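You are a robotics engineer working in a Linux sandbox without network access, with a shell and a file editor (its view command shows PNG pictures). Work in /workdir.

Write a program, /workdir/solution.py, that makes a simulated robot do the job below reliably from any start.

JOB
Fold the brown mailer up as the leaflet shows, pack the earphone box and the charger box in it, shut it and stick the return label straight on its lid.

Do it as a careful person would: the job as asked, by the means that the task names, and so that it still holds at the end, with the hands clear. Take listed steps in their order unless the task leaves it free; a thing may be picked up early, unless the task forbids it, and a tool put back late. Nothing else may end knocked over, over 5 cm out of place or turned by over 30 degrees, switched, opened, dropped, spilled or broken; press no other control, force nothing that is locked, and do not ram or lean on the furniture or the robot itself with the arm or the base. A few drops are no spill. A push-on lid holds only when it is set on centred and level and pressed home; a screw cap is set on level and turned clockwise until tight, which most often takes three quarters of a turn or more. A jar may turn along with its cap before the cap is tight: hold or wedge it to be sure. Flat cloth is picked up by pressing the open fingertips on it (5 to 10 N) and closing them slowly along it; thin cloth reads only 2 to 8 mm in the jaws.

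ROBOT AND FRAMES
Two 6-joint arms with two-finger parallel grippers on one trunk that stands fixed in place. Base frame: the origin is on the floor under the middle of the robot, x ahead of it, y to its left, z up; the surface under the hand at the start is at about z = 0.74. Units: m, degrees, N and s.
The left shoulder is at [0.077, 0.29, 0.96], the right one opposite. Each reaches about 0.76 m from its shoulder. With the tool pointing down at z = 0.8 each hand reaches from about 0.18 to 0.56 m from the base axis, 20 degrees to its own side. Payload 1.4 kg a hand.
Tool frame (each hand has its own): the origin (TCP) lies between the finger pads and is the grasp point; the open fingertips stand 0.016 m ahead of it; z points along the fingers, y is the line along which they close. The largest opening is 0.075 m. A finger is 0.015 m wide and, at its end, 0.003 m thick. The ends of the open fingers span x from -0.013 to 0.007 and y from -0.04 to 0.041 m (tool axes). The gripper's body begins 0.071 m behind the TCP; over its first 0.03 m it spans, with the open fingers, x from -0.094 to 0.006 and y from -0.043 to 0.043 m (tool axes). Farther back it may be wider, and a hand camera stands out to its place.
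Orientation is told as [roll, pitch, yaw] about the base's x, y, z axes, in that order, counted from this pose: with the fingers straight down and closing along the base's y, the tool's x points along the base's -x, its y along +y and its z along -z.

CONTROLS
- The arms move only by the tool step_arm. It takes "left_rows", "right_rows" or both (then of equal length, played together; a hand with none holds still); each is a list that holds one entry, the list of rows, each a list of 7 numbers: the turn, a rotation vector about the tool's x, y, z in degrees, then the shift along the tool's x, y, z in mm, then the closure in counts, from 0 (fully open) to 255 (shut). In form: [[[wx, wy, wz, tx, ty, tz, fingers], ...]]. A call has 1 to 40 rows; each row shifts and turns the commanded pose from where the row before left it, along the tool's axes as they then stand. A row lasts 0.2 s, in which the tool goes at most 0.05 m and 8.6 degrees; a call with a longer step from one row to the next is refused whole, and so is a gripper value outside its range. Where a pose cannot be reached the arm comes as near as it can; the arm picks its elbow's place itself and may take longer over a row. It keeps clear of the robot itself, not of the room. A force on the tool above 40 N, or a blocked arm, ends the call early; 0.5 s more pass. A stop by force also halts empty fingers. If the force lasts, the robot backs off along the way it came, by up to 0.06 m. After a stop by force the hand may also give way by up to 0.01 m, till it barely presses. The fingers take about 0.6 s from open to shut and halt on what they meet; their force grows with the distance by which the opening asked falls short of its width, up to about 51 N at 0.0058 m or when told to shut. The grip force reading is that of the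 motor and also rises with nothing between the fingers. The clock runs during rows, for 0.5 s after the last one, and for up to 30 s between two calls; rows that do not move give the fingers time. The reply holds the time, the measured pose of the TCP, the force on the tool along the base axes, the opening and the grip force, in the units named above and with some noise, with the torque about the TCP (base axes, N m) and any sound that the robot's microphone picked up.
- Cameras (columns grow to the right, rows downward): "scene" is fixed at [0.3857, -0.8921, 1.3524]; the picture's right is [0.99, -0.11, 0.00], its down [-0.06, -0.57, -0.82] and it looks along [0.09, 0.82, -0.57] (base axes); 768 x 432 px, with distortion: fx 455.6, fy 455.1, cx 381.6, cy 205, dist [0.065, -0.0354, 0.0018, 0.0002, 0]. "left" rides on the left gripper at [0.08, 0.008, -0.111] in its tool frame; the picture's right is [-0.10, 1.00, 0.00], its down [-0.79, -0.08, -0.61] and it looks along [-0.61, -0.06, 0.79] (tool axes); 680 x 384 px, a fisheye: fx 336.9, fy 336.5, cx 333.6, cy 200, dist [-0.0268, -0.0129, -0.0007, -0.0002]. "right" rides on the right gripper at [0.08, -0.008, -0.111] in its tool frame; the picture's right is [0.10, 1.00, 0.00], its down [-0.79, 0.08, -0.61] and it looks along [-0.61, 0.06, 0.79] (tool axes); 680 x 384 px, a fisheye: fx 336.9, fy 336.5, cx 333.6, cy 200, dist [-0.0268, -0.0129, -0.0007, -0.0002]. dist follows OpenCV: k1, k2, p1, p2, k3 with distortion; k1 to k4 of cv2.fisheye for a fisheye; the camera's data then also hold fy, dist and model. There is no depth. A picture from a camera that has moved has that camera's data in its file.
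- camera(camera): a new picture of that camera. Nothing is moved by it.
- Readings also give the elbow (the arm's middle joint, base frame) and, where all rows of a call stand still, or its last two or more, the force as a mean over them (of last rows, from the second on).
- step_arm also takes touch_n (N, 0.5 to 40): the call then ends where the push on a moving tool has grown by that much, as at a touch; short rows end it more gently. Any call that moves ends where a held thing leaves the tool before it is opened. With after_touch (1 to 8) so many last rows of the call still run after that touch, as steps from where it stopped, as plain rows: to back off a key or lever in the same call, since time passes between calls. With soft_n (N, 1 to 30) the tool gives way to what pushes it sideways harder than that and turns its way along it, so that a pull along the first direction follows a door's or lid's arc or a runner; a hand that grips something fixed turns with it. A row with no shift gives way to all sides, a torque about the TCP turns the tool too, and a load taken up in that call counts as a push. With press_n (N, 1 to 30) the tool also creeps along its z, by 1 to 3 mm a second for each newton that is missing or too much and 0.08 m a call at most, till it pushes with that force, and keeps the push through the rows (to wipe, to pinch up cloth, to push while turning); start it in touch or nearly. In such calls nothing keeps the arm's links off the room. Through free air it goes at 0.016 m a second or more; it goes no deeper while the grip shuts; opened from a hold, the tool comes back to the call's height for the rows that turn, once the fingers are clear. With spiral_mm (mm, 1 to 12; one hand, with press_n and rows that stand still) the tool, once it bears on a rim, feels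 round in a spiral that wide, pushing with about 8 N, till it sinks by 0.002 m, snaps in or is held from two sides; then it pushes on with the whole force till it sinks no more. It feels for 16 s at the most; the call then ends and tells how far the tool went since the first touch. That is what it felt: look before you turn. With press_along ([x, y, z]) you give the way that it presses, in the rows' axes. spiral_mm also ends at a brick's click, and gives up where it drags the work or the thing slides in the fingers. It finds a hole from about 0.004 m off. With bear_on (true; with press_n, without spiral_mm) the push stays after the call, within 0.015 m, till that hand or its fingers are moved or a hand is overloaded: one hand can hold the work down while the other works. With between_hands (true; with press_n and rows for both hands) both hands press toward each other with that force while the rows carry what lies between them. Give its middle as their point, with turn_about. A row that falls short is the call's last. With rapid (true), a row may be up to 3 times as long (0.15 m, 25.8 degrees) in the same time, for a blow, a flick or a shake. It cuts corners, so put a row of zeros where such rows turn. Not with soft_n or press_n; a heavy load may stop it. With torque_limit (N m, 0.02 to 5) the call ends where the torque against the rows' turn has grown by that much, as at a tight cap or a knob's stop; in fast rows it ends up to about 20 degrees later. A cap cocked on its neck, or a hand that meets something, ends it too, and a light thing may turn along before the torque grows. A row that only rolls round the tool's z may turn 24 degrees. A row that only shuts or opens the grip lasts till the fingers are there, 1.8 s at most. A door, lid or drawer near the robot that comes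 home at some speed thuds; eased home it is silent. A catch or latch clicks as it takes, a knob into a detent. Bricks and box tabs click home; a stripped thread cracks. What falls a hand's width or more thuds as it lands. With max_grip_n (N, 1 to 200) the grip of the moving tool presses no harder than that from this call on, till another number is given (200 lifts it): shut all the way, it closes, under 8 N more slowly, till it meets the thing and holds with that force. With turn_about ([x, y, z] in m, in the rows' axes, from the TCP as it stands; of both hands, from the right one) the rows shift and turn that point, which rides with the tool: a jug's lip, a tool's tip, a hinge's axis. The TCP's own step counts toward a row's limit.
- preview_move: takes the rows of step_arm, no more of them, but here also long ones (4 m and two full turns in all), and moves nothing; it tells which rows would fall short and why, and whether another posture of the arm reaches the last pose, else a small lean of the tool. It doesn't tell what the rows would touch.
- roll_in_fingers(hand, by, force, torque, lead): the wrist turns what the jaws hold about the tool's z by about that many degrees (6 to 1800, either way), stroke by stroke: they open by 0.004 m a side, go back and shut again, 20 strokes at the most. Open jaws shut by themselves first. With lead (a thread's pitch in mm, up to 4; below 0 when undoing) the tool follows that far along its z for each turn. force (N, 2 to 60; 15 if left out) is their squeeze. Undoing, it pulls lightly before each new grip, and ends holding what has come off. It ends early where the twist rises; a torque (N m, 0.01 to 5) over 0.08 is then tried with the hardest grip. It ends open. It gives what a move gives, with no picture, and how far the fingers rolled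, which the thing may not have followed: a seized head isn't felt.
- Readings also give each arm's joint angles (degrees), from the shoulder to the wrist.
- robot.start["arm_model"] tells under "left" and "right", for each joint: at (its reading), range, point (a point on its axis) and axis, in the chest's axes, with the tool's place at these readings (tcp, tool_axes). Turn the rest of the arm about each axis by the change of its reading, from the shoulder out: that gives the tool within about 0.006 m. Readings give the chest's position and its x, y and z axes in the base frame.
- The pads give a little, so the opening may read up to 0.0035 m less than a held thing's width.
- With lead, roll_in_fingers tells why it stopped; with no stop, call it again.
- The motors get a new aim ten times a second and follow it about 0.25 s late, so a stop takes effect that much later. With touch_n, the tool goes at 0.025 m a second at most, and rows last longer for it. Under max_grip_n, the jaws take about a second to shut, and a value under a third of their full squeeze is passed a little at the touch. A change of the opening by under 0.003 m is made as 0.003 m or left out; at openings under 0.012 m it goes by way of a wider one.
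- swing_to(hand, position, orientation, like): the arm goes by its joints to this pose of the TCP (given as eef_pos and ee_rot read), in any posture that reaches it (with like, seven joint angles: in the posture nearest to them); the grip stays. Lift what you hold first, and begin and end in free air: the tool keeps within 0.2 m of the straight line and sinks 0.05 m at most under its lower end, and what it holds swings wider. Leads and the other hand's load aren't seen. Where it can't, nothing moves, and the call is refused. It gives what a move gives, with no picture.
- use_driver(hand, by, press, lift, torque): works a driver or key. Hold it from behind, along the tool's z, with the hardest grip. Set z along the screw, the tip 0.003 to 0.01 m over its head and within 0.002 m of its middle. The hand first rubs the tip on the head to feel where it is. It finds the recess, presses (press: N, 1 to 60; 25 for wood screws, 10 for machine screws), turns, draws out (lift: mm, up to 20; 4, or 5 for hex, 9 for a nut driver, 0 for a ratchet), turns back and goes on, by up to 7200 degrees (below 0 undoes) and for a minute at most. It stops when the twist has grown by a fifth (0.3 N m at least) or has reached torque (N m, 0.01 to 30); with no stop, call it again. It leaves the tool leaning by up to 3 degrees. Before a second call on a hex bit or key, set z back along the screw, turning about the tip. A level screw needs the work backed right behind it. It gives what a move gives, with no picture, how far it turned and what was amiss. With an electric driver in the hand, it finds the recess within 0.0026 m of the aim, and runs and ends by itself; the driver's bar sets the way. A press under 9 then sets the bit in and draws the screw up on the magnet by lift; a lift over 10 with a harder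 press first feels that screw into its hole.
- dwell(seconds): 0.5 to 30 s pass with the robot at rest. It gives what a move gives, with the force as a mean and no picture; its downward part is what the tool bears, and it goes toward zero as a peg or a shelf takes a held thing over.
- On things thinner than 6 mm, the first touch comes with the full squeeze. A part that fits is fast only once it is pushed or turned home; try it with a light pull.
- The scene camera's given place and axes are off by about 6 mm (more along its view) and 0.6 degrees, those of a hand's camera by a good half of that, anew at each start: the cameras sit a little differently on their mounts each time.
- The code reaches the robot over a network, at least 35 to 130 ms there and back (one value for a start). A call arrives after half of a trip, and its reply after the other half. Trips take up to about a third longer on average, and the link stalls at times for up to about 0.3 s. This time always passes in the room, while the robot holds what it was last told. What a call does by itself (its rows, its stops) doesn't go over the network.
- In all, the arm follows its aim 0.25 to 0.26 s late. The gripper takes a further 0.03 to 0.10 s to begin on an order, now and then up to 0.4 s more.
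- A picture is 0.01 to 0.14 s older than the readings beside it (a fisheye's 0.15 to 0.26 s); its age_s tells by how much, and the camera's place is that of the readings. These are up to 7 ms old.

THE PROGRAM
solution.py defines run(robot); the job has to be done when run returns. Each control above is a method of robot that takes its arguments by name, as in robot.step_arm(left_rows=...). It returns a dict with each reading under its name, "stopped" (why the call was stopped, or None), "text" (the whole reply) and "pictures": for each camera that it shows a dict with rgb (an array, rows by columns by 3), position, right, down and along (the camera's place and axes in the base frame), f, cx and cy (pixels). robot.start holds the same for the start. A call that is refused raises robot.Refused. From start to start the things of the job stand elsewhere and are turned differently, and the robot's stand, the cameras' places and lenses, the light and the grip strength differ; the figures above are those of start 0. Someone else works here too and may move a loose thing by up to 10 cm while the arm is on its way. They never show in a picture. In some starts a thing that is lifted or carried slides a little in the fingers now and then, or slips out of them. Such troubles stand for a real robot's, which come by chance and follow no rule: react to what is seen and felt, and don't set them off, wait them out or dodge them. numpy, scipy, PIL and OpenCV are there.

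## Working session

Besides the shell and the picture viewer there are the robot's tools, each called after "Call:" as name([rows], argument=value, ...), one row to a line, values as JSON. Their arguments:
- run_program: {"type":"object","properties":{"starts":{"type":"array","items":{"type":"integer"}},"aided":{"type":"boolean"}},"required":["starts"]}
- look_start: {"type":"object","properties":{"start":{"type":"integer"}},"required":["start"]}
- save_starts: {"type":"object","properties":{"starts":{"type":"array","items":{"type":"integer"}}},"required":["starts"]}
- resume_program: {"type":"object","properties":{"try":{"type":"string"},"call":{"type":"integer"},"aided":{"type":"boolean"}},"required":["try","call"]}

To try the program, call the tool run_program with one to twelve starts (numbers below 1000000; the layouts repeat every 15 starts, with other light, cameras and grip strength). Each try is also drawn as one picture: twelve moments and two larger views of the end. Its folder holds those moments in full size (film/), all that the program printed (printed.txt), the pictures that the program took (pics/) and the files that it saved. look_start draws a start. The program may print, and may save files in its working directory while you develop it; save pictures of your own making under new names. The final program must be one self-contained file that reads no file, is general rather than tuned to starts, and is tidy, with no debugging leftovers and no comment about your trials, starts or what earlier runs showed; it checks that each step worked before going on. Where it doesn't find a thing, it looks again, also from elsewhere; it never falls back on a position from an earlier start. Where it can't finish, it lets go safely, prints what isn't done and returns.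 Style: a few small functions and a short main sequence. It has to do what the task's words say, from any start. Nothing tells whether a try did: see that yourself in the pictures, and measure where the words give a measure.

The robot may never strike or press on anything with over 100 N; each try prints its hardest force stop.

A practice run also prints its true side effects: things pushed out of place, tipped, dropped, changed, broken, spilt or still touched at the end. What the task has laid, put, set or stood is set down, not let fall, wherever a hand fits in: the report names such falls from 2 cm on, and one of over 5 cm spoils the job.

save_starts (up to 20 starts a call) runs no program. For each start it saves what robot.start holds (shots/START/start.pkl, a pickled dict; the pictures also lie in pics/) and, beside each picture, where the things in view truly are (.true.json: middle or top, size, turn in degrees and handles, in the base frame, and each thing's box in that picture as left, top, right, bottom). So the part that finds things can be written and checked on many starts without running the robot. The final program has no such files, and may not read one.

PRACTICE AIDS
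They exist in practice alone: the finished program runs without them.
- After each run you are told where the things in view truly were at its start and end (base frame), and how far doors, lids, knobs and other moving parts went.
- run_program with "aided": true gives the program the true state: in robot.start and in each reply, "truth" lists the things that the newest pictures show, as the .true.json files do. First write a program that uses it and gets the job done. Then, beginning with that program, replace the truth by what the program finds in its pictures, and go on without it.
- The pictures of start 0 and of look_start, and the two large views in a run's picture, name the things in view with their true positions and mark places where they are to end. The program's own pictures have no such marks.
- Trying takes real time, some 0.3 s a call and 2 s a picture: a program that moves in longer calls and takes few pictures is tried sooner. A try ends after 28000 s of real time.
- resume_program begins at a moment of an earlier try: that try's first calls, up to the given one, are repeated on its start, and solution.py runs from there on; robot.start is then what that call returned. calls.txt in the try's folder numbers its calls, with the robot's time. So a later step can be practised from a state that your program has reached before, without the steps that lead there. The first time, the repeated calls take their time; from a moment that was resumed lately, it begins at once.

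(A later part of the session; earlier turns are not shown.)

```bash
cd /workdir && cat plan.py
```

```text
from job import *

# ---------------------------------------------------------------- getting to know the table
SIGHTS = [(70, -20, 170, 0, 20, 10), (150, 0, 110, 0, 0, 35), (130, 130, 120, 0, 25, 30), (110, 60, 110, 90, 0, 0), (10, -10, 110, -20, 25, 0),
          (90, 40, 170, 90, 60, 0), (130, 20, 110, 0, 10, -20), (50, -30, 110, 90, 20, 25), (120, 0, 130, 45, 10, 0),
          (90, -30, 110, -35, 30, 25), (130, 0, 120, 70, 40, 0), (40, 0, 120, 20, 35, 20), (180, -20, 110, -10, 5, 0)]
OVERVIEWS = [('right', 250, 400, 210, 0, 15), ('right', 330, 380, 220, 90, 10), ('left', 300, 380, 230, 90, 10), ('left', 120, 400, 200, 0, 15),
             ('left', 0, 460, 190, -25, 30), ('left', 200, 480, 190, 0, 25), ('left', 120, 290, 230, 0, 0), ('left', 220, 300, 180, 60, 0)]
EDGES = {'near': (180, (.08, .33), [0]), 'left': (90, (.2, .55), [0]), 'right': (-90, (.22, .55), [0]), 'leaflet': (0, (.1, .45), range(-21, 22, 3))}
SURE = {'earphone box': .6, 'charger box': .55, 'label': .48}


def fit_arms(job, sightings):
    """Fits the arms' joint offsets, their cameras' mounts and the blank's place to the sightings."""
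    mounts = [pose(p=hand.shift) @ hand.given_mount for hand in job.hands]

    def miss(x):
        box, out = nudge(job.box, (x[24], x[25], 0, 0, 0, x[26])), []
        for hand, q, seen in sightings:
            i = job.hands.index(hand)
            E = inv(box @ seen) @ hand.fk(q + x[12 * i:12 * i + 6]) @ nudge(mounts[i], x[12 * i + 6:12 * i + 12])
            out += [*(apply(E, (0, 0, .15)) - (0, 0, .15)) / MM, *np.degrees(turn_of(E)) * 3]
        return np.r_[out, x / np.r_[([.04] * 6 + [.0005] * 3 + [.005] * 3) * 2, .01, .01, .02]]

    fit = least_squares(miss, np.r_[job.left.offset, FREE, job.right.offset, np.zeros(9)], loss='soft_l1', f_scale=2, x_scale=.01, ftol=1e-3)
    for i, hand in enumerate(job.hands):
        hand.offset, hand.mount = fit.x[12 * i:12 * i + 6], nudge(mounts[i], fit.x[12 * i + 6:12 * i + 12])
    job.place(nudge(job.box, (fit.x[24], fit.x[25], 0, 0, 0, fit.x[26])))
    return np.abs(fit.fun[:-27].reshape(-1, 6)).max(1)


def calibrate(job):
    """Finds the flat blank, and learns from many views of it where the hands and their cameras truly are."""
    found = [find_mailer(job.picture('scene'), {})]
    job.move({hand: [hand.home()] for hand in job.hands}, **FAST)
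    for name in ('scene', 'right', 'left'):
        if max(score for score, _ in found) < .7:
            found.append(find_mailer(job.picture(name), {}))
    score, box = max(found, key=lambda f: f[0])
    require(score > .3, 'the blank is not to be seen')
    job.place(box)
    sightings, (x, y, _) = [], apply(box, (0, .05, 0))
    for hand, span in ((job.right, (-.24, -.1)), (job.left, (-.1, -.04))):
        pictures, middle = [], on_table(np.clip(x - .05, .37, .41), np.clip(y, *span), -90)
        for waypoint in [w for w in (hand.at(*sight, box=middle) for sight in SIGHTS) if hand.room(w[0]) > 0][:9]:
            job.go(hand, waypoint, **FAST)
            picture, first = job.view(hand), not any(h is hand for h, *_ in sightings)
            blank = find_mailer(picture, {}, job.box)[1] if first else job.box
            seen, _, _, count, share = track(picture, inv(blank) @ picture['pose'], {}, {}, (20, 4), (1, 1), (40, 30, 30, 20, 12, 8, 5, 4, 4))
            pictures.append(picture)
            if count > 80 and share > .5:
                sightings.append((hand, hand.q + hand.bias(hand.q) - hand.offset, seen))
                if first:
                    fit_arms(job, sightings)
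        hand.shift = mount_shift(pictures, hand)
        job.go(hand, hand.home(), **FAST)
        job.note('sights', hand.side, len(pictures), sum(h is hand for h, *_ in sightings), hand.shift / MM)  #dev
        require(sum(h is hand for h, *_ in sightings) >= 4, 'the blank was seen too seldom')
    misses = fit_arms(job, sightings)
    job.note('calibrated', misses, job.box[:2, 3] / MM, heading(job.box), job.where(), *(np.degrees(h.offset) for h in job.hands))  #dev
    require(np.sort(misses)[-2] < 7, 'the views of the blank disagree')


def survey(job):
    """Finds the small boxes, the label, the leaflet's foot and the table's edges."""
    pictures, best, site = [], {}, job.site
    for side, *view in OVERVIEWS:
        hand = getattr(job, side)
        job.move({h: [hand.at(*view, box=on_table(0, 0, -90)) if h is hand else h.home()] for h in job.hands}, **FAST)
        pictures.append(job.view(hand))
        if side == 'left':
            for name in SURE:
                best[name] = max(best.get(name, (0, None)), find(pictures[-1], name), key=lambda f: f[0])
        if len(pictures) >= 4 and all(best[name][0] > SURE[name] + .1 for name in SURE):
            break
    job.go(hand, hand.home(), **FAST)
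    for name, (score, place) in best.items():
        require(score > SURE[name], f'the {name} is not to be seen')
        site.things[name] = place
    pictures.append(job.picture('scene'))
    for name, (outward, span, turns) in EDGES.items():
        edge = find_edge(pictures[:-1], outward, span, turns)
        edge = find_edge(pictures, outward, span, turns) if edge is None else edge
        site.edges[name] = on_table(.47, -.1, outward) @ pose(p=(np.mean(span), 0, 0)) if edge is None else edge
        job.note(name, '%.2f' % find_edge.top, site.edges[name][:2, 3] / MM, heading(site.edges[name]))  #dev
    job.note('things', [(n, '%.2f' % s, p[:2, 3] / MM, round(heading(p))) for n, (s, p) in best.items()])  #dev


# ---------------------------------------------------------------- choosing where to work

def lack(margins, wanted):
    """The cost of keeping less than the wanted margin, by the smallest along the last axis."""
    return np.maximum(wanted - margins.min(-1), 0) ** 2


def spread(poses, points):
    """The points, carried by each of the poses."""
    return points @ poses[..., :3, :3].swapaxes(-1, -2) + poses[..., None, :3, 3]


def swept(work):
    """The points, in the mailer's frame, through which the hands pass low down in this work."""
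    points = []
    for hand, waypoints in work:
        poses = [inv(hand.box) @ M for M, _ in waypoints]
        points += [apply(blend(A, B, t), hand_points()) for A, B in zip(poses, poses[1:] + poses[-1:]) for t in (0, .5)]
    points = np.concatenate(points)
    return points[np.unique(np.floor(points / .02), axis=0, return_index=True)[1]]


def best_pose(job, work, outline, bearing, liked, boxes=()):
    """The pose of the mailer that suits this work best; and by how much (mm) its present pose falls short of that."""
    def local(hand, M, push):
        M, B = liked @ inv(hand.box) @ M, (liked @ inv(hand.box))[:3, :3]
        return inv(liked) @ (hand.bent(M, np.r_[B @ push[:3], B @ push[3:]]) if push.any() else M)

    tools = [(hand, np.array([local(hand, *waypoint) for waypoint in waypoints])) for hand, waypoints in work]
    points = swept(work)
    points = points[(points[:, 2] < .15) & (np.hypot(*points[:, :2].T) > .06)]

    def cost(poses):
        room = np.concatenate([hand.room(poses[:, None] @ M) for hand, M in tools], 1)
        clear, support = job.site.clearance(spread(poses, points), boxes), job.site.support(spread(poses, bearing))
        free = job.site.clearance(spread(poses, outline), boxes)
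        best_pose.parts = room, clear.min(1), support.min(1), free.min(1)  #dev
        return lack(room, 14) + 2 * lack(clear, 18) + 6 * lack(free, 8) + 2 * lack(support, 14)

    options = []
    for yaw in range(-135, -59, 5):
        poses = np.array([on_table(x, y, yaw) for x in np.arange(.32, .47, .01) for y in np.arange(-.32, .03, .02)])
        costs = cost(poses) + (((poses - liked)[:, :2, 3] / .02) ** 2).sum(1) + ((yaw - heading(liked)) / 5) ** 2
        options.append((costs.min(), poses[costs.argmin()]))
    best = min(options, key=lambda option: option[0])[1]
    present, least = np.sqrt(cost(np.array([job.box, best])))
    job.note('best pose', best[:2, 3] / MM, round(heading(best)), 'cost %.0f now %.0f' % (least, present), 'room %.0f @%d clear %.0f support %.0f free %.0f' % (best_pose.parts[0][1].min(), best_pose.parts[0][1].argmin(), *(p[1] for p in best_pose.parts[1:])))  #dev
    return best, present - least


def slide_path(job, target):
    """Poses that take the flat blank to the target, clear of the feeder and the leaflet and without tipping off the table."""
    middle = np.array([0, .05, 0])
    start, end, turning = apply(job.box, middle), apply(target, middle), wrap(heading(target) - heading(job.box))
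    options = []
    for turning in {turning, turning - 360 * np.sign(turning) * (abs(turning) > 150)}:
        for bulge in [(x, y, 0) for x in np.arange(-.12, .13, .02) for y in np.arange(-.16, .09, .02)]:
            t = np.linspace(0, 1, 25)
            places = start + np.outer(t, end - start) + np.outer(np.sin(np.pi * t), bulge)
            path = np.array([pose(rz(heading(job.box) + turning * k), p) @ pose(p=-middle) for k, p in zip(t, places)])
            points = spread(path, RIM[::6])
            cost = lack(job.site.clearance(points), 22) + lack(points[..., 0] / MM, 130) + lack(job.site.support(places[:, None]), 80)
            cost += lack(job.site.clearance(points, BOXES), 22) / 10
            options.append((cost.mean() + np.linalg.norm(bulge) / MM / 4 + abs(turning) / 10, path))
    return min(options, key=lambda option: option[0])[1]


def slide_spots(job, poses, spots):
    """The two spots at which the hands can best press on the mailer while it goes through these poses."""
    clouds, costs = {}, {}
    for hand in job.hands:
        places = spread(poses, spots).swapaxes(0, 1)
        tools = np.array([[hand.over(p, 3)[0] for p in path] for path in places])
        clouds[hand] = spread(tools, hand_points(0))
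        costs[hand] = lack(hand.room(tools), 14) + lack(job.site.support(places), 25) + lack(job.site.clearance(clouds[hand]).min(-1), 15)

    def cost(pair):
        a, b = clouds[job.left][pair[0]], clouds[job.right][pair[1]]
        gaps = np.linalg.norm(a[:, :, None] - b[:, None], axis=-1).ravel() / MM
        apart = (a[:, 0, 1] - b[:, 0, 1]) / MM
        return costs[job.left][pair[0]] + costs[job.right][pair[1]] + lack(gaps, 75) + lack(apart, 260) / 100

    pair = min(np.ndindex(len(spots), len(spots)), key=cost)
    job.note('spots', spots[list(pair), :2].ravel() / MM, 'cost %.0f' % cost(pair) ** .5)  #dev
    return dict(zip(job.hands, spots[list(pair)]))


def slide(job, path, spots, force=7):
    """Presses a fingertip of each hand on the card and slides the mailer along the path, stroke by stroke."""
    def distance(A, B):
        return np.linalg.norm(apply(A, spots) - apply(B, spots), axis=1).max() / MM

    for hand in job.hands:
        hand.grip = SHUT
    for _ in range(12):
        if distance(job.box, path[-1]) < 12:
            return
        ahead = path[np.argmin([distance(job.box, P) for P in path]):]
        goal = [P for i, P in enumerate(ahead) if i == 0 or distance(job.box, P) < 170 and abs(wrap(heading(P) - heading(job.box))) < 38][-1]
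        chosen = slide_spots(job, np.array([blend(job.box, goal, t) for t in (0, .5, 1)]), spots)
        job.move({h: [h.lifted(110), h.over(apply(job.box, chosen[h]), 110)] for h in job.hands}, max_grip_n=200, **FAST)
        job.move({h: [h.over(apply(job.box, chosen[h]), z, (0, 0, -f)) for z, f in ((25, 0), (14, 0), (8, 0), (3, 1), (3, 4), (3, force))]
                  for h in job.hands}, speed=35, spin=7)
        for _ in range(3):
            start = job.box
            held = {h: apply(inv(start) @ h.goal, (.0065, 0, .016)) for h in job.hands}
            tracks = {h: [apply(blend(start, goal, t), held[h]) for t in np.linspace(0, 1, 7)] for h in job.hands}
            job.move({h: [h.over(b, 3, .55 * force * unit(b - a + 1e-9) - (0, 0, force)) for a, b in zip(tracks[h], tracks[h][1:])]
                      + [h.over(tracks[h][-1], 3, (0, 0, -force))] for h in job.hands}, speed=15)
            job.place(blend(start, goal, .85))
            job.note('stroke to', goal[:2, 3] / MM, round(heading(goal)))  #dev
            seen = job.look(job.right, **WIDE) or job.look(job.left, **WIDE)
            if not seen or distance(goal, path[-1]) > 1 or not 7 < distance(job.box, goal) < 40:
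                break
        job.move({h: [h.shifted(0, 0, 0), h.shifted(0, 0, 110)] for h in job.hands})
        require(seen or job.look(job.right, **WIDE), 'the mailer was lost from sight')
    raise Failed('the mailer does not slide')


# ---------------------------------------------------------------- the small boxes
PACKING = (0, 25)
GRASPS = [(yaw, pitch) for yaw in (0, 180) for pitch in (-15, 0, 12, 25, 38)]
HARD = 220
STANDING = ((-97, -60, -99), (97, 60, 72)), ((-140, 49, 70), (140, 64, 240))


def on_box(hand, place, grasp, z, down=0, x=0, y=0):
    """The waypoint of a grip on a small box's long sides; the grasp is the tool's yaw and pitch."""
    yaw, pitch = grasp
    back = 26 if grasp == PACKING else 14 * np.cos(np.radians(yaw))
    return hand.at(x, y - back, z + .22 * max(0, -pitch), yaw, pitch, push=(0, 0, -down), box=place)


def others(job, name):
    return [other for other in BOXES if other != name and other not in job.done]


def hand_cost(job, name, tools, points, wanted=8, mailer=None):
    """How badly each row of the left hand's poses suits its reach and the things about, with the mailer among them once it stands."""
    mailer, points = job.box if job.angles else mailer, spread(tools, points).reshape(len(tools), -1, 3)
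    clear = job.site.clearance(points, others(job, name))
    if mailer is not None:
        clear = np.min([clear, *(outside(mailer, points, *block) for block in STANDING)], 0)
    return 2 * lack(job.left.room(tools), 8) + 3 * lack(clear, wanted)


def grasp_cost(job, name, places, grasp, mailer=None):
    """How badly this grasp suits a small box at each of these places."""
    tools = places[:, None] @ np.array([on_box(job.left, np.eye(4), grasp, z)[0] for z in (3, 55, 110)])
    stopped = sum((np.abs(tools - M) < (.35, .35, .35, .07)).all((2, 3)).any(1) for M in job.stops)
    return hand_cost(job, name, tools, hand_points(BOXES[name][0] + 16), 8, mailer) + 150 * stopped


def travel(job, *waypoints, name=None, **options):
    """Takes the left hand to the first waypoint by the way that keeps best clear of all things, and then along the others."""
    hand, points, ways = job.left, hand_points(75), []
    if job.carried:
        name, place, grasp = job.carried
        points = np.r_[points, apply(inv(on_box(hand, place, grasp, 3)[0]) @ place, rectangle(*BOXES[name][:2]) * MM)]
    start, end = hand.goal, waypoints[0][0]
    for height in (95, 130, 170, 215):
        first, last = [raised((M, FREE), max(0, height - hand.tip(0, M)[2]))[0] for M in (start, end)]
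        for aside in [(x, y, 0) for x in (0, -.06, -.12, .06) for y in (0, .07, .14)]:
            middle = pose(p=aside) @ blend(first, last, .5)
            for way in ([start, first, M, last, end] for M in (middle, hand.over(middle[:3, 3], hand.tip(0, middle)[2])[0])):
                tools = np.array([blend(A, B, t) for A, B in zip(way, way[1:]) for t in (.2, .4, .6, .8, 1)])
                length = sum(np.linalg.norm((B - A)[:3] * (.1, .1, .1, 1)) for A, B in zip(way, way[1:]))
                ways.append((hand_cost(job, name, tools[:, None], points, 22).mean() + length / MM / 40, way[1:-1]))
    cost, way = min(ways, key=lambda option: option[0])
    job.note('travel cost %.0f (plain %.0f)' % (cost, ways[0][0]), *(hand.tip(0, M).round() for M in (start, way[1], end)))  #dev
    job.go(hand, *[(M, FREE) for M in way], *waypoints, **{**FAST, **options})


def place_cost(job, name, places, avoid):
    """How badly each of these places suits a small box that is to keep clear of these points."""
    rim = spread(places, np.array([(x, y, 0) for x in (-.5, 0, .5) for y in (-.5, -.17, .17, .5)]) * BOXES[name] * MM)
    gaps = cKDTree(np.r_[avoid, apply(job.box, job.outline())][:, :2]).query(rim[..., :2])[0] / MM
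    return lack(gaps, 30) + 10 * (lack(gaps, 15) + lack(job.site.clearance(rim + (0, 0, .015), others(job, name)), 12) + lack(job.site.support(rim), 10))


def find_again(job, hand, name):
    """Finds a small box or the label near where it was, from where the hand is; tells how far (mm) it has moved."""
    was = job.site.things[name]
    score, place = find(job.view(hand), name, (was[:2, 3] - .18, was[:2, 3] + .18))
    job.note('find', name, '%.2f' % score, place[:2, 3] / MM, round(heading(place)), job.whereis(name))  #dev
    if score < SURE[name]:
        return None
    if abs(wrap(heading(place) - heading(was))) > 90:
        place = place @ pose(rz(180))
    job.site.things[name] = place
    return np.linalg.norm(apply(place, rectangle(.05, .08)) - apply(was, rectangle(.05, .08)), axis=1).max() / MM


def search(job, name):
    """Looks for a small box or the label all over the table."""
    hand = job.left
    for _, *view in OVERVIEWS[2:]:
        waypoint = hand.at(*view, box=on_table(0, 0, -90))
        if hand_cost(job, name, waypoint[0][None, None], hand_points(75), 20)[0] < HARD:
            travel(job, waypoint, grip=OPEN)
            score, place = find(job.view(hand), name)
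            if score > SURE[name] + .08:
                job.site.things[name] = place
                return
    raise Failed(f'the {name} is not to be seen')


def take_box(job, hand, name, grasp):
    """Picks a small box up; False if it is not where it was thought to be or is not held."""
    things, width = job.site.things, BOXES[name][0]
    travel(job, *[on_box(hand, things[name], grasp, z) for z in (110, 45)], name=name, grip=OPEN)
    for _ in range(3):
        moved = find_again(job, hand, name)
        if moved is None:
            search(job, name)
        if moved is None or moved > 30 or moved > 8 and grasp_cost(job, name, things[name][None], grasp)[0] > 1.5 * HARD:
            return False
        if moved < 5 and hand.tip()[2] < 36:
            break
        job.go(hand, on_box(hand, things[name], grasp, 30))
    job.go(hand, *[on_box(hand, things[name], grasp, z) for z in (28, 28, 8, 3, 3)], grip=counts(width + 16), speed=15)
    job.go(hand, *[hand.stay()] * 3, grip=SHUT, max_grip_n=25)
    job.tell(hand, 'gripped')  #dev
    if abs(hand.opening / MM - width) < 5:
        job.carried = name, things[name], grasp
        return True
    job.go(hand, hand.stay(), raised(hand.stay(), 100), grip=OPEN)
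    return False


def set_down(job, hand, name, at, floor=0):
    """Lowers a small box by the waypoints at(z, down), lets it go and rises."""
    job.go(hand, *[at(floor + z, down) for z, down in ((22, 0), (9, 0), (3, 1), (3, 3))], speed=18)
    held, job.carried = abs(hand.opening / MM - BOXES[name][0]) < 6, None
    job.tell(hand, 'set down')  #dev
    job.go(hand, *[at(floor + 3, 0)] * 2, grip=counts(BOXES[name][0] + 7), max_grip_n=200)
    job.go(hand, at(floor + 28, 0), at(110, 0), speed=18)
    return held


def drag(job, name):
    """Drags a small box by a fingertip on its top to where it can be gripped."""
    def at(place, grasp, z, push=(0, 0, 0)):
        return hand.at(0, grasp[2], BOXES[name][2] + z, *grasp[:2], box=place)[0], np.r_[push, 0, 0, 0]

    def touch_cost(places, grasp):
        return hand_cost(job, name, places[:, None] @ np.array([at(np.eye(4), grasp, z)[0] for z in (0, 45, 90)]), hand_points(0), 12)

    hand, things = job.left, job.site.things
    grasp = min([(yaw, pitch, y) for yaw in range(0, 360, 30) for pitch in (0, 20, 38) for y in (0, -22, 22)],
                key=lambda grasp: touch_cost(things[name][None], grasp)[0] + abs(grasp[2]))
    shifts = np.array([pose(p=(x, y, 0)) for x in np.arange(-.12, .13, .02) for y in np.arange(-.12, .13, .02)])
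    places, halfway = shifts @ things[name], (shifts + np.eye(4)) / 2 @ things[name]
    cost = np.min([grasp_cost(job, name, places, other) for other in GRASPS], 0) + np.linalg.norm(shifts[:, :2, 3], axis=1) / MM
    cost += sum(share * (place_cost(job, name, P, np.zeros((0, 3))) + touch_cost(P, grasp)) for share, P in ((1, places), (.25, halfway)))
    shift = shifts[cost.argmin()]
    job.note('drag', name, grasp, shift[:2, 3] / MM, 'cost %.0f %.0f' % (touch_cost(things[name][None], grasp)[0] ** .5, cost.min() ** .5))  #dev
    travel(job, at(things[name], grasp, 90), at(things[name], grasp, 60), name=name, grip=OPEN, max_grip_n=200)
    if (find_again(job, hand, name) or 0) < 25:
        start, end, down = things[name], shift @ things[name], np.array([0, 0, -1.])
        job.go(hand, *[at(start, grasp, z, f * down) for z, f in ((60, 0), (40, 0), (22, 0), (10, 0), (0, 1), (0, 5))], grip=SHUT, speed=18)
        job.go(hand, at(end, grasp, 0, 2.5 * unit(shift[:3, 3] + 1e-9) + 5 * down), at(end, grasp, 0, 5 * down), at(end, grasp, 0), speed=12)
        things[name] = end
        job.go(hand, at(end, grasp, 30))
        job.go(hand, at(end, grasp, 80), grip=OPEN)
        find_again(job, hand, name)


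def park(job, name, avoid, mailer=None):
    """Sets a small box down clear of these points, where the left hand can take it up for packing."""
    hand, things = job.left, job.site.things
    for _ in range(5):
        taking = {grasp: grasp_cost(job, name, things[name][None], grasp)[0] for grasp in GRASPS}
        if min(taking.values()) > HARD:
            drag(job, name)
            continue
        places = np.array([on_table(x, y, yaw) for x in np.arange(.22, .62, .02) for y in np.arange(-.1, .36, .02) for yaw in range(-170, -9, 20)])
        cost = place_cost(job, name, places, avoid) + np.linalg.norm((places - things[name])[:, :3, 3], axis=1) / MM / 10
        places, cost = places[np.argsort(cost)[:400]], np.sort(cost)[:400]
        packing = np.min([grasp_cost(job, name, places @ pose(rz(yaw)), PACKING, mailer) for yaw in (0, 180)], 0)
        cost += packing if job.angles else np.minimum(packing, 400)
        places, cost = np.r_[places, places @ pose(rz(180))], np.r_[cost, cost]
        cost += 1e4 * (places[:, :2, 0] @ things[name][:2, 0] < -.3)
        totals = {grasp: cost + grasp_cost(job, name, places, grasp) + taking[grasp] + abs(grasp[1] - 12) / 5 for grasp in GRASPS if taking[grasp] <= HARD}
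        grasp = min(totals, key=lambda grasp: totals[grasp].min())
        target = places[totals[grasp].argmin()]
        job.note('park', name, grasp, target[:2, 3] / MM, round(heading(target)), 'cost %.0f' % totals[grasp].min() ** .5)  #dev
        if take_box(job, hand, name, grasp):
            job.go(hand, on_box(hand, things[name], grasp, 15))
            travel(job, on_box(hand, target, grasp, 95), speed=30)
            things[name] = target
            if set_down(job, hand, name, lambda z, down: on_box(hand, target, grasp, z, down)):
                return
            search(job, name)
    raise Failed(f'the {name} could not be moved')
```

```bash
cd /workdir && grep -n "DONE\|FAILED" runs/081_start221/log.txt | cut -c1-160; awk '/DONE turn the left ears/{f=1} f' runs/081_start221/log.txt | cut -c1-220 | head -90
```

```text
4:== DONE find the blank (cpu 7) resume at 59 t 70.0
10:== DONE find the other things (cpu 3) resume at 75 t 93.0
43:== DONE lay the blank out (cpu 12) resume at 124 t 173.3
52:== DONE crease the back wall (cpu 1) resume at 145 t 208.4
73:== DONE crease the front wall (cpu 3) resume at 185 t 265.4
80:== DONE stand the front wall up (cpu 1) resume at 202 t 290.5
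89:== DONE stand the back wall up (cpu 1) resume at 216 t 317.0
96:== DONE turn the right ears in (cpu 5) resume at 230 t 348.7
103:== DONE turn the left ears in (cpu 1) resume at 250 t 385.1
131:== DONE fold the left side (cpu 5) resume at 313 t 471.4
168:!! FAILED 349 the right tabs have not clicked home ['fold_right_side:330', 'latch_side:289', 'require:85']
201:!! FAILED 400 the right tabs have not clicked home ['fold_right_side:330', 'latch_side:289', 'require:85']
== DONE turn the left ears in (cpu 1) resume at 250 t 385.1
  254 best pose [ 400. -160.] -100 cost 3 now 52 room 18 @16 clear 16 support 32 free 15
  256 spots [-215.  -10.  215.  -10.] cost 0
  259 stroke to [ 400. -160.] -100
look 261 r  74 0.66 d [-4.9 -0.8 -0.7] box [ 391. -171.] -97 true [ 390. -174.] -98.0 
  262 stroke to [ 400. -160.] -100
look 264 r  82 0.65 d [1.  0.1 0.1] box [ 399. -160.] -100 true [ 399. -164.] -100.0 
look 269 r  97 0.63 d [-0.3  6.3  1.3] box [ 392. -160.] -99 true [ 399. -164.] -100.0 back 59(62) front 87(83)
look 276 r  257 0.51 d [ 9.2 15.1  3.1] box [ 379. -149.] -99 true [ 388. -163.] -100.0 back 60(64) front 89(90)
pinch    278 r tip [ 74.8  68.  135.6] goal [ 77.   70.4 134.9] F [1.5 2.7 0.4] op 2.3
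look 281 l  120 0.61 d [ 0.1  9.2 -1.3] box [ 371. -147.] -99 true [ 377. -152.] -100.0 back 81(82)
  281 feeder gap 206
  ANG tilt 283 ([0.38, -0.158, 0.782], -99.0, 17) back=68 lid=-0
half     286 l tip [166.7  -1.7  94.7] goal [169.5  -6.4  86.5] F [ 1.7  0.6 -2.1] op 0.0
  ANG  287 ([0.379, -0.158, 0.742], -100.0, 0) back=82 Lbacke=77 Linner=9 Louter=41 Ltop=10 lid=2
span     289 l tip [92.7 -8.7 54.1] goal [95.  -6.1 54.9] F [ 3.8 -2.1  2.4] op 64.4
  ANG  290 ([0.379, -0.157, 0.742], -99.0, 0) front=90 Lbacke=90 Lfronte=90 Linner=11 Louter=90 Ltop=42
astride  295 l tip [87.7 -8.  44.4] goal [95. -6. 42.] F [ 2.3 -1.3  2.2] op 50.3
  ANG  296 ([0.378, -0.157, 0.741], -100.0, 0) back=91 Linner=18 Ltop=99
astride  299 l tip [90.7 -2.1 23.6] goal [95. -6. 20.] F [-2.4  0.8  1. ] op 25.7
  ANG  300 ([0.378, -0.156, 0.741], -100.0, 0) Linner=61
squeeze  302 l tip [92.7 -3.2 25.3] goal [95.5 -6.  22. ] F [-2.1  1.9 -0.7] op 8.6
  ANG  303 ([0.377, -0.154, 0.741], -100.0, 0) front=88 Linner=106 Ltop=74
press    305 l tip [91.7 -6.9 21.2] goal [95.5 -6.  20. ] F [ 0.6 -1.4 13.2] op 9.0
  ANG  306  
  NOTE 307 462.7 ['heard: click, click']
press    307 l tip [92.4 -8.4 19.3] goal [95.5 -6.  20. ] F [-0.  -0.8 16.6] op 9.4
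  ANG  308  Linner=100 Ltop=80
== DONE fold the left side (cpu 5) resume at 313 t 471.4
look 316 r  133 0.63 d [-1.  -0.2 -5.6] box [ 373. -147.] -100 true [ 377. -154.] -100.0 back 87(90)
  316 feeder gap 379
  NOTE 317 475.7 ["right hand out of reach, approached as far as the arm can: row 2 (row 2: the arm would meet the robot's body; short by 0.005 m and 2.0 degrees)"]
  ANG tilt 318 ([0.372, -0.148, 0.764], -100.0, 1) lid=-1
  NOTE 319 476.6 ["right hand out of reach, approached as far as the arm can: row 1 (row 1: the arm would meet the robot's body; short by 0.024 m and 6.0 degrees)"]
  NOTE 320 477.4 ["right hand out of reach, approached as far as the arm can: row 1 (row 1: the arm would meet the robot's body; short by 0.042 m and 1.0 degrees)"]
  NOTE 321 478.2 ["right hand out of reach, approached as far as the arm can: row 1 (row 1: the arm would meet the robot's body; short by 0.033 m and 2.0 degrees)"]
half     321 r tip [245.8  -8.   89. ] goal [169.2  -6.5  86.7] F [ 1.3 -0.5 -0.4] op 0.0
  ANG  322 ([0.372, -0.147, 0.763], -100.0, 1) 
  NOTE 323 479.6 ["right hand out of reach, approached as far as the arm can: row 1 (row 1: the arm would meet the robot's body; short by 0.035 m and 2.0 degrees)"]
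  NOTE 324 480.4 ["right hand out of reach, approached as far as the arm can: row 1 (row 1: the arm would meet the robot's body; short by 0.037 m and 1.0 degrees)"]
span     324 r tip [269.3  -8.3  65.8] goal [95. -6. 55.] F [ 0.7  0.9 -0.4] op 64.0
  ANG  325  
  NOTE 326 481.3 ["right hand out of reach, approached as far as the arm can: row 1 (row 1: the arm would meet the robot's body; short by 0.044 m and 1.0 degrees)"]
astride  329 r tip [94.6 -9.3 30.8] goal [95. -6. 42.] F [ 0.2 -0.5  0.6] op 49.9
  ANG  330 ([0.374, -0.146, 0.762], -100.0, 0) 
astride  333 r tip [88.9 -0.7 16.8] goal [95. -6. 20.] F [-1.3 -0.2 -0.1] op 26.1
  ANG  334 ([0.38, -0.142, 0.757], -98.0, 1) 
squeeze  336 r tip [91.7  1.1 21.5] goal [95.5 -6.  22. ] F [-2.8 -0.3 -0.9] op 2.0
  ANG  337 ([0.38, -0.147, 0.759], -98.0, 1) Rfronte=87
  NOTE 339 494.2 ["right hand out of reach, approached as far as the arm can: row 3 (row 3: the arm would meet the robot's body; short by 0.008 m and 2.0 degrees)"]
press    339 r tip [ 89.7 -13.6   7.8] goal [95.5 -6.  20. ] F [-3.7 -0.3  5.7] op 3.1
  ANG  340 ([0.369, -0.142, 0.75], -99.0, 2) Rfronte=85
  NOTE 341 495.0 ["right hand out of reach, approached as far as the arm can: row 1 (row 1: the arm would meet the robot's body; short by 0.025 m and 5.0 degrees)"]
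press    341 r tip [ 89.8 -13.9   7.7] goal [95.5 -6.  20. ] F [-3.7 -0.7  4.4] op 3.1
  ANG  342 ([0.368, -0.142, 0.75], -99.0, 2) 
  NOTE 343 495.9 ["right hand out of reach, approached as far as the arm can: row 1 (row 1: the arm would meet the robot's body; short by 0.025 m and 5.0 degrees)"]
press    343 r tip [ 89.9 -14.1   7.6] goal [95.5 -6.  20. ] F [-3.5 -0.4  4.8] op 3.1
  ANG  344 ([0.368, -0.142, 0.749], -99.0, 2) Rbacke=72
  NOTE 345 496.8 ["right hand out of reach, approached as far as the arm can: row 1 (row 1: the arm would meet the robot's body; short by 0.031 m and 6.0 degrees)"]
press    345 r tip [ 89.7 -14.3   7.5] goal [95.5 -6.  20. ] F [-2.9 -0.7  4.9] op 3.1
  ANG  346  
  NOTE 347 497.6 ["right hand out of reach, approached as far as the arm can: row 1 (row 1: the arm would meet the robot's body; short by 0.034 m and 7.0 degrees)"]
press    347 r tip [ 89.8 -14.5   7.4] goal [95.5 -6.  20. ] F [-4.1 -0.4  5.9] op 3.1
  ANG  348  
  NOTE 349 498.5 ["right hand out of reach, approached as far as the arm can: row 1 (row 1: the arm would meet the robot's body; short by 0.022 m and 5.0 degrees)"]
!! FAILED 349 the right tabs have not clicked home ['fold_right_side:330', 'latch_side:289', 'require:85']
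  ANG failed 352  
== failure resume at 349 t 498.5
DESYNC   362 l tip [ 80.9   7.  166.1] goal [ 83.1  -5.9 111.8] F [ 2.8 -1.5 -0.8] op 24.2
  364 second guess (68, np.float64(0.40236686390532544)) (69, np.float64(0.4107142857142857)) [ 378. -144.] -96.69985336428115
look 364 l  68 0.40 d [ -1.3  12.4 -41.2] box [ 355. -142.] -96 true [ 352. -145.] -95.0 
look 367 l  75 0.45 d [ 0.8  5.5 -7.2] box [ 349. -141.] -95 true [ 352. -145.] -95.0 
DESYNC   372 r tip [140.2  -7.5 151. ] goal [138.5  -6.  156.6] F [1.  0.8 0.2] op 74.9
look 374 r  97 0.72 d [0.9 2.1 5.4] box [ 349. -140.] -96 true [ 350. -146.] -96.0 Router 93(?)
  NOTE 375 531.7 ["right hand out of reach, approached as far as the arm can: row 7 (row 7: the arm would meet the robot's body; short by 0.014 m and 0.0 degrees)"]
  NOTE 376 532.5 ["right hand out of reach, approached as far as the arm can: row 1 (row 1: the arm would meet the robot's body; short by 0.037 m and 1.0 degrees)"]
astride  380 r tip [ 86.5 -16.7  35.5] goal [95. -6. 42.] F [ 0.6 -1.   1.3] op 49.9
  ANG  381 ([0.35, -0.146, 0.742], -96.0, 0) back=90 Linner=102 Ltop=79 Rbacke=65 Rfronte=100
astride  384 r tip [ 93.  -13.2  16.7] goal [95. -6. 20.] F [-0.5 -0.8 -0.2] op 26.1
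  ANG  385 ([0.35, -0.146, 0.741], -96.0, 0) Rfronte=90
squeeze  387 r tip [93.6 -9.7 20.5] goal [95.5 -6.  22. ] F [-1.1  1.7 -0.3] op 2.0
  ANG  388 ([0.35, -0.144, 0.742], -96.0, 0) 
  NOTE 390 545.6 ["right hand out of reach, approached as far as the arm can: row 1 (row 1: the arm would meet the robot's body; short by 0.008 m and 2.0 degrees)"]
press    390 r tip [ 93.  -10.8  20.1] goal [95.5 -6.  20. ] F [-2.1  1.9 -0.5] op 2.7
  ANG  391  
  NOTE 392 546.4 ["right hand out of reach, approached as far as the arm can: row 1 (row 1: the arm would meet the robot's body; short by 0.024 m and 4.0 degrees)"]
press    392 r tip [ 93.  -10.9  20.1] goal [95.5 -6.  20. ] F [-1.8  1.7  0.1] op 2.7
  ANG  393  
  NOTE 394 547.3 ["right hand out of reach, approached as far as the arm can: row 1 (row 1: the arm would meet the robot's body; short by 0.032 m and 6.0 degrees)"]
press    394 r tip [ 93.1 -11.   20. ] goal [95.5 -6.  20. ] F [-1.   1.2  0.4] op 2.7
```

```bash
cd /workdir && grep -h "out of reach" runs/07[5-9]_*/log.txt runs/08*/log.txt | sed 's/NOTE [0-9]* [0-9.]* //' | sed 's/[0-9]\.[0-9]*/#/g' | sed 's/row [0-9]*/row N/g' | sort | uniq -c | sort -rn | head -20; for d in runs/08*; do echo $d $(grep -c "out of reach" $d/log.txt); done; sed -n '/^31[4-9] /p;/^32[0-9] /p' runs/081_start221/trace.txt
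```

```text
     73   ["right hand out of reach, approached as far as the arm can: row N (row N: the arm would meet the robot's body; short by # m and # degrees)"]
      2   ['left hand out of reach, approached as far as the arm can: row N (row N: the arm is stretched; short by # m and # degrees)']
      1 GAVE UP fold the flap a place is out of reach
      1 !! FAILED 550 a place is out of reach ['fold_flap:373', 'hold_lid:359', 'sight:225', 'go:142', 'move:37', 'move:125']
      1 !! FAILED 539 a place is out of reach ['fold_flap:373', 'hold_lid:360', 'go:142', 'move:37', 'move:125']
      1   ["right hand out of reach, approached as far as the arm can: row N (row N: the arm would meet the robot's body; short by # m and # degrees)", 'stopped in row N (right hand): the arm was blocked (hand on something outside); the commanded pose is now the measured one']
runs/080_start223 0
runs/080_start224 0
runs/080_start228 0
runs/080_start232 0
runs/081_start220 0
runs/081_start221 21
runs/081_start222 0
runs/081_start238 0
314 473.6 step move r tip [248.9  -8.3 103.7] goal [250.1  -5.9 105.1] F [ 0.1 -0.1  0.5] op 0.0 q [-48.  15. 133.  26.  38. -23.]
315 474.4 step move r tip [248.9  -8.4 103.7] goal [250.1  -5.9 105.1] F [ 0.6 -0.3  0.4] op 0.0 q [-48.  15. 133.  26.  38. -23.]
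317 475.7 step move l tip [ 94.4 -11.5  52.3] goal [92.6 -8.6 84.2] F [-0.9  0.8 -1.2] op 8.6 q [ 54.  36.  98.  16. 113.  41.]
317 475.7 step move r tip [248.2  -7.9  87.1] goal [251.9  -5.9  19.2] F [ 1.6  0.5 -1.1] op 0.0 q [-47.  14. 136.  20.  40. -21.]
319 476.6 step move r tip [248.2  -8.   87.1] goal [216.1  -6.   13.7] F [ 1.3  0.7 -0.5] op 0.0 q [-47.  14. 136.  20.  40. -21.]
320 477.4 step move l tip [ 94.3 -12.4  51. ] goal [90.3 -8.6 32. ] F [-0.3  0.1  0.4] op 8.6 q [ 54.  37.  99.  15. 114.  42.]
320 477.4 step move r tip [248.1  -8.   87.1] goal [216.1  -6.   13.7] F [ 1.2 -0.1  0. ] op 0.0 q [-47.  14. 136.  20.  40. -21.]
321 478.2 step move r tip [248.1  -8.   87. ] goal [171.3  -6.5  84.5] F [ 1.3 -0.5 -0.4] op 0.0 q [-47.  14. 136.  20.  40. -21.]
323 479.6 step move r tip [246.1  -8.3  86.8] goal [105.6  -6.1  90.4] F [ 0.4  0.6 -0.9] op 64.0 q [-47.  14. 136.  20.  41. -21.]
324 480.4 step move r tip [245.3  -8.6  87. ] goal [72.4 -6.  77.6] F [ 0.7  0.9 -0.4] op 64.0 q [-47.  14. 136.  20.  41. -21.]
326 481.3 step move r tip [245.3  -8.7  86.9] goal [67.3 -6.  71. ] F [ 1.   0.3 -0.4] op 64.0 q [-47.  14. 136.  20.  41. -21.]
327 483.3 step move r tip [ 65.4 -11.   51. ] goal [64.1 -6.  62.3] F [ 0.5 -0.3  1.3] op 64.0 q [ 14.   3. 152. -10.  94.  25.]
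328 484.7 step move r tip [66.1 -9.7 41.1] goal [66.1 -6.  52. ] F [ 0.9  0.7 -0.5] op 57.7 q [ 21.   8. 147.  -6. 105.  25.]
329 485.7 step move r tip [69.6 -9.5 30.7] goal [70. -6. 42.] F [ 0.2 -0.5  0.6] op 49.9 q [ 23.  11. 147.  -7. 109.  25.]
```

```bash
cd /workdir && for d in runs/081_start220 runs/081_start222 runs/081_start238 runs/080_start224; do echo "#### $d"; grep -n "best pose\|out of reach\|FAILED\|DESYNC\|IK SHORT\|BAD" $d/log.txt | cut -c1-210; done
```

```text
#### runs/081_start220
11:  74 best pose [ 370. -220.] -90 cost 4 now 76 room 10 @20 clear 18 support 35 free 54
12:  74 best pose [ 400. -180.] -100 cost 0 now 97 room 15 @2 clear 37 support 95 free 59
13:  74 best pose [380. -60.] -100 cost 0 now 128 room 28 @10 clear 38 support 75 free 97
76:  199 best pose [ 380. -240.] -95 cost 2 now 3 room 13 @2 clear 22 support 12 free 123
90:  236 best pose [ 400. -180.] -100 cost 0 now 37 room 15 @2 clear 20 support 95 free 58
119:DESYNC   298 r tip [250.7 -10.2 103.4] goal [250.   -6.  105.1] F [0.4 0.7 0.4] op 0.0
136:DESYNC   328 r tip [210.6  -8.2 139.3] goal [210.  -6. 140.] F [-0.9 -0.7 -0.4] op 24.3
138:  331 best pose [380. -60.] -100 cost 0 now 49 room 28 @10 clear 38 support 75 free 75
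139:DESYNC   335 l tip [208.4  -8.2 136.5] goal [210.   -5.9 140.1] F [0.5 1.  0.4] op 24.0
193:DESYNC   476 l tip [200.6  -3.9 158.2] goal [200.8  -3.8 159.5] F [-0.4  1.8  1. ] op 74.5
203:DESYNC   492 r tip [170.1  -1.  145.3] goal [170.    0.3 150.1] F [-0.1 -1.8  0. ] op 59.7
#### runs/081_start222
11:  74 best pose [ 340. -200.] -90 cost 38 now 110 room -21 @22 clear 11 support 81 free 4
12:  74 best pose [ 430. -240.] -110 cost 10 now 63 room 5 @10 clear 14 support 118 free 101
13:  74 best pose [ 430. -140.] -105 cost 16 now 103 room -2 @18 clear 16 support 148 free 127
79:  199 best pose [ 400. -280.] -95 cost 16 now 35 room -2 @2 clear 21 support 32 free 137
99:  253 best pose [ 430. -240.] -110 cost 10 now 75 room 5 @10 clear 14 support 118 free 95
147:  349 best pose [ 430. -140.] -105 cost 16 now 103 room -2 @18 clear 16 support 148 free 125
159:  IK SHORT 372 4.5 [('l', array([ 55.,  65.,  31.,  61., 106.,  39.]))]
182:DESYNC   447 l tip [171.   57.5 140.6] goal [170.   57.8 150.1] F [-0.2  1.4 -0.5] op 40.3
186:!! FAILED 464 the left wing is not folded flat ['fold_wings:465', 'fold_wing:454', 'require:85']
191:  IK SHORT 481 7.3 [('r', array([ -23.,   48.,   70.,   87.,   27., -117.]))]
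198:  IK SHORT 519 4.5 [('r', array([ -21.,   48.,   76.,   83.,   26., -117.]))]
204:  IK SHORT 534 6.6 [('r', array([ 13.,  48.,  43.,  87.,  69., -68.]))]
205:  IK SHORT 535 2.9 [('r', array([ 14.,  48.,  50.,  83.,  69., -68.]))]
#### runs/081_start238
11:  72 best pose [ 340. -200.] -90 cost 21 now 183 room -7 @22 clear 45 support 55 free 8
12:  72 best pose [ 430. -200.] -105 cost 3 now 184 room 15 @2 clear 16 support 101 free 96
13:  72 best pose [ 370. -120.] -110 cost 2 now 114 room 12 @18 clear 20 support 103 free 183
76:  198 best pose [ 380. -200.] -90 cost 0 now 26 room 14 @15 clear 33 support 55 free 93
96:  252 best pose [ 430. -200.] -105 cost 3 now 36 room 15 @2 clear 16 support 101 free 91
131:DESYNC   327 r tip [250.9  -8.5 104.8] goal [250.   -6.  105.1] F [ 1.7  1.3 -0.5] op 0.0
150:DESYNC   359 r tip [210.6  -5.4 138.8] goal [210.  -6. 140.] F [-1.   0.1 -0.9] op 24.2
152:  362 best pose [ 370. -120.] -110 cost 2 now 73 room 12 @18 clear 20 support 103 free 137
153:DESYNC   366 l tip [209.3  -8.1 135.4] goal [210.   -5.9 140.1] F [-0.3  1.6 -0.2] op 24.0
214:DESYNC   518 l tip [196.4  -4.  160.5] goal [196.1  -3.6 160.1] F [-0.6 -0.7 -0.5] op 74.6
224:DESYNC   533 r tip [171.5   0.5 147. ] goal [170.    0.4 150.1] F [-0.4 -1.2  0.8] op 60.2
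#### runs/080_start224
11:  79 best pose [ 370. -180.] -90 cost 10 now 135 room 4 @33 clear 54 support 27 free 52
12:  79 best pose [ 400. -140.] -95 cost 0 now 109 room 20 @14 clear 164 support 49 free 145
13:  79 best pose [380. -60.] -100 cost 0 now 196 room 23 @18 clear 74 support 21 free 165
63:DESYNC   186 r tip [ 86.2 203.8  39.4] goal [ 90.  230.6  69. ] F [ -3.  -19.6  -0.6] op 0.0
65:  IK SHORT 189 2.3 [('r', array([-6., 77., 33., 51., 58., -2.]))]
84:  233 best pose [ 400. -140.] -95 cost 0 now 35 room 20 @14 clear 25 support 49 free 15
125:  323 best pose [380. -60.] -100 cost 0 now 52 room 23 @18 clear 50 support 21 free 26
```

```bash
cd /workdir && grep -H "is stretched" runs/0[4-8]*/log.txt | cut -c1-250 | tail -8; grep -l "out of reach" runs/07[5-9]_*/log.txt; grep -h "feeder gap" runs/08*/log.txt; ls runs/081_start221 | grep -v "shot_\|look_\|state_"; sed -n 315,322p runs/081_start221/calls.txt | cut -c1-200
```

```text
runs/077_start210/log.txt:  NOTE 531 749.5 ['left hand out of reach, approached as far as the arm can: row 17 (row 17: the arm is stretched; short by 0.003 m and 4.0 degrees)']
runs/077_start210/log.txt:  NOTE 532 750.3 ['left hand out of reach, approached as far as the arm can: row 1 (row 1: the arm is stretched; short by 0.006 m and 6.0 degrees)']
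runs/075_start210/log.txt
runs/075_start219/log.txt
runs/077_start210/log.txt
runs/077_start219/log.txt
  263 feeder gap 58
  300 feeder gap 368
  281 feeder gap 206
  316 feeder gap 379
  283 feeder gap 0
  318 feeder gap 240
  294 feeder gap 5
  329 feeder gap 286
calls.txt
film
film.png
log.txt
pics
printed.txt
solution.py
trace.txt
315 474.4 s step_arm
316 474.5 s camera
317 475.7 s step_arm
318 475.8 s camera
319 476.6 s step_arm
320 477.4 s step_arm
321 478.2 s step_arm
322 478.3 s camera
```

```bash
cd /workdir && sed -n 527,535p runs/077_start210/calls.txt; grep -n " 53[0-3] " runs/077_start210/log.txt | cut -c1-200; grep -h "out of reach" runs/075_start210/log.txt runs/075_start219/log.txt runs/077_start219/log.txt | cut -c1-60,130-200 | head -20; awk '/DONE shut the lid/{f=1} f' runs/081_start220/log.txt | cut -c1-220
```

```text
527 742.4 s step_arm
528 744.4 s step_arm
529 745.2 s step_arm
530 745.2 s camera
531 749.5 s step_arm
532 750.3 s step_arm
533 751.2 s swing_to
534 751.3 s camera
535 752.5 s step_arm
223:  530 packed charger box 0.77 [-36.2  25.5] is [451. -75. 764.] yaw 124.0 tilt 32 z [0.743, 0.785] true [439. -84.] -149.0
225:  NOTE 531 749.5 ['left hand out of reach, approached as far as the arm can: row 17 (row 17: the arm is stretched; short by 0.003 m and 4.0 degrees)']
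226:  IK SHORT 531 38.6 [('l', array([ 18.,  88.,  13.,  19.,   3., -41.]))]
227:  NOTE 532 750.3 ['left hand out of reach, approached as far as the arm can: row 1 (row 1: the arm is stretched; short by 0.006 m and 6.0 degrees)']
228:DESYNC   532 l tip [162.8  56.4 136.4] goal [158.4  67.1 134.2] F [ 0.  -1.5  0.7] op 55.5
  NOTE 154 220.4 ["right hand out of reach, approached as fashort by 0.004 m and 1.0 degrees)"]
  NOTE 155 221.6 ["right hand out of reach, approached as fashort by 0.014 m and 3.0 degrees)"]
  NOTE 146 218.3 ["right hand out of reach, approached as fashort by 0.007 m and 1.0 degrees)"]
  NOTE 147 219.7 ["right hand out of reach, approached as fashort by 0.031 m and 7.0 degrees)"]
  NOTE 148 220.7 ["right hand out of reach, approached as fashort by 0.006 m and 3.0 degrees)"]
  NOTE 163 243.6 ["right hand out of reach, approached as fashort by 0.004 m and 1.0 degrees)"]
  NOTE 164 244.4 ["right hand out of reach, approached as fashort by 0.014 m and 2.0 degrees)"]
  NOTE 165 245.3 ["right hand out of reach, approached as fashort by 0.021 m and 3.0 degrees)"]
  NOTE 166 246.2 ["right hand out of reach, approached as fashort by 0.018 m and 2.0 degrees)"]
  NOTE 167 247.0 ["right hand out of reach, approached as fashort by 0.019 m and 2.0 degrees)"]
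  NOTE 168 247.9 ["right hand out of reach, approached as fashort by 0.033 m and 4.0 degrees)"]
  NOTE 169 248.8 ["right hand out of reach, approached as fashort by 0.03 m and 3.0 degrees)"]
  NOTE 170 250.1 ["right hand out of reach, approached as fashort by 0.011 m and 1.0 degrees)"]
  NOTE 180 260.4 ["right hand out of reach, approached as fashort by 0.006 m and 1.0 degrees)"]
  NOTE 181 261.2 ["right hand out of reach, approached as fashort by 0.016 m and 3.0 degrees)"]
  NOTE 182 262.1 ["right hand out of reach, approached as fashort by 0.019 m and 2.0 degrees)"]
  NOTE 183 262.9 ["right hand out of reach, approached as fashort by 0.012 m and 1.0 degrees)"]
  NOTE 184 263.8 ["right hand out of reach, approached as fashort by 0.012 m and 2.0 degrees)"]
  NOTE 185 264.7 ["right hand out of reach, approached as fashort by 0.01 m and 2.0 degrees)"]
  NOTE 186 265.5 ["right hand out of reach, approached as fashort by 0.006 m and 3.0 degrees)"]
== DONE shut the lid (cpu 3) resume at 493 t 663.3
  495 label grasp right (1, 12) 55 cost 3
  499 find label 0.80 [582. 106.] -94 is [598. 109. 815.] yaw -95.0 tilt 0 z [0.814, 0.816]
at label 505 r tip [-203.7  137.1   77.5] goal [-203.   136.5   77.4] F [ 3.2 -1.6  0.2] op 29.7
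  505 [ -1.  -29.5  75.9]
  509 find label 0.18 [766. 101.] -96 is [560. 110. 888.] yaw -94.0 tilt 41 z [0.86, 0.916]
== DONE take the label (cpu 1) resume at 508 t 685.8
look 513 r  124 0.93 d [-3.2 -0.4  0.9] box [382. -77.] -100 true [395. -78.] -100.0 
  ANG pinned 516 ([0.398, -0.076, 0.741], -100.0, 0) 
  516 is [410. -95. 821.] yaw -101.0 tilt 2 z [0.807, 0.836] true [398. -76.] -100.0
== DONE stick the label on (cpu 0) resume at 521 t 703.6
look 526 r  132 0.73 d [ 5.5  2.  -0.1] box [382. -73.] -101 true [396. -76.] -101.0 
  526 is [402. -95. 821.] yaw -102.0 tilt 2 z [0.807, 0.835] true [396. -76.] -101.0
look 534 r  92 0.59 d [-2.  25.2 -1. ] box [361. -71.] -104 true [376. -72.] -105.0 
look 537 r  99 0.61 d [2.5 1.7 1.5] box [361. -68.] -105 true [376. -72.] -105.0 
  539 stuck 0.73 [-0.3  1. ] -2.4 is [381. -91. 821.] yaw -105.0 tilt 2 z [0.807, 0.834] true [376. -72.] -105.0
== DONE smooth the label (cpu 1) resume at 540 t 723.3
ALL DONE
```

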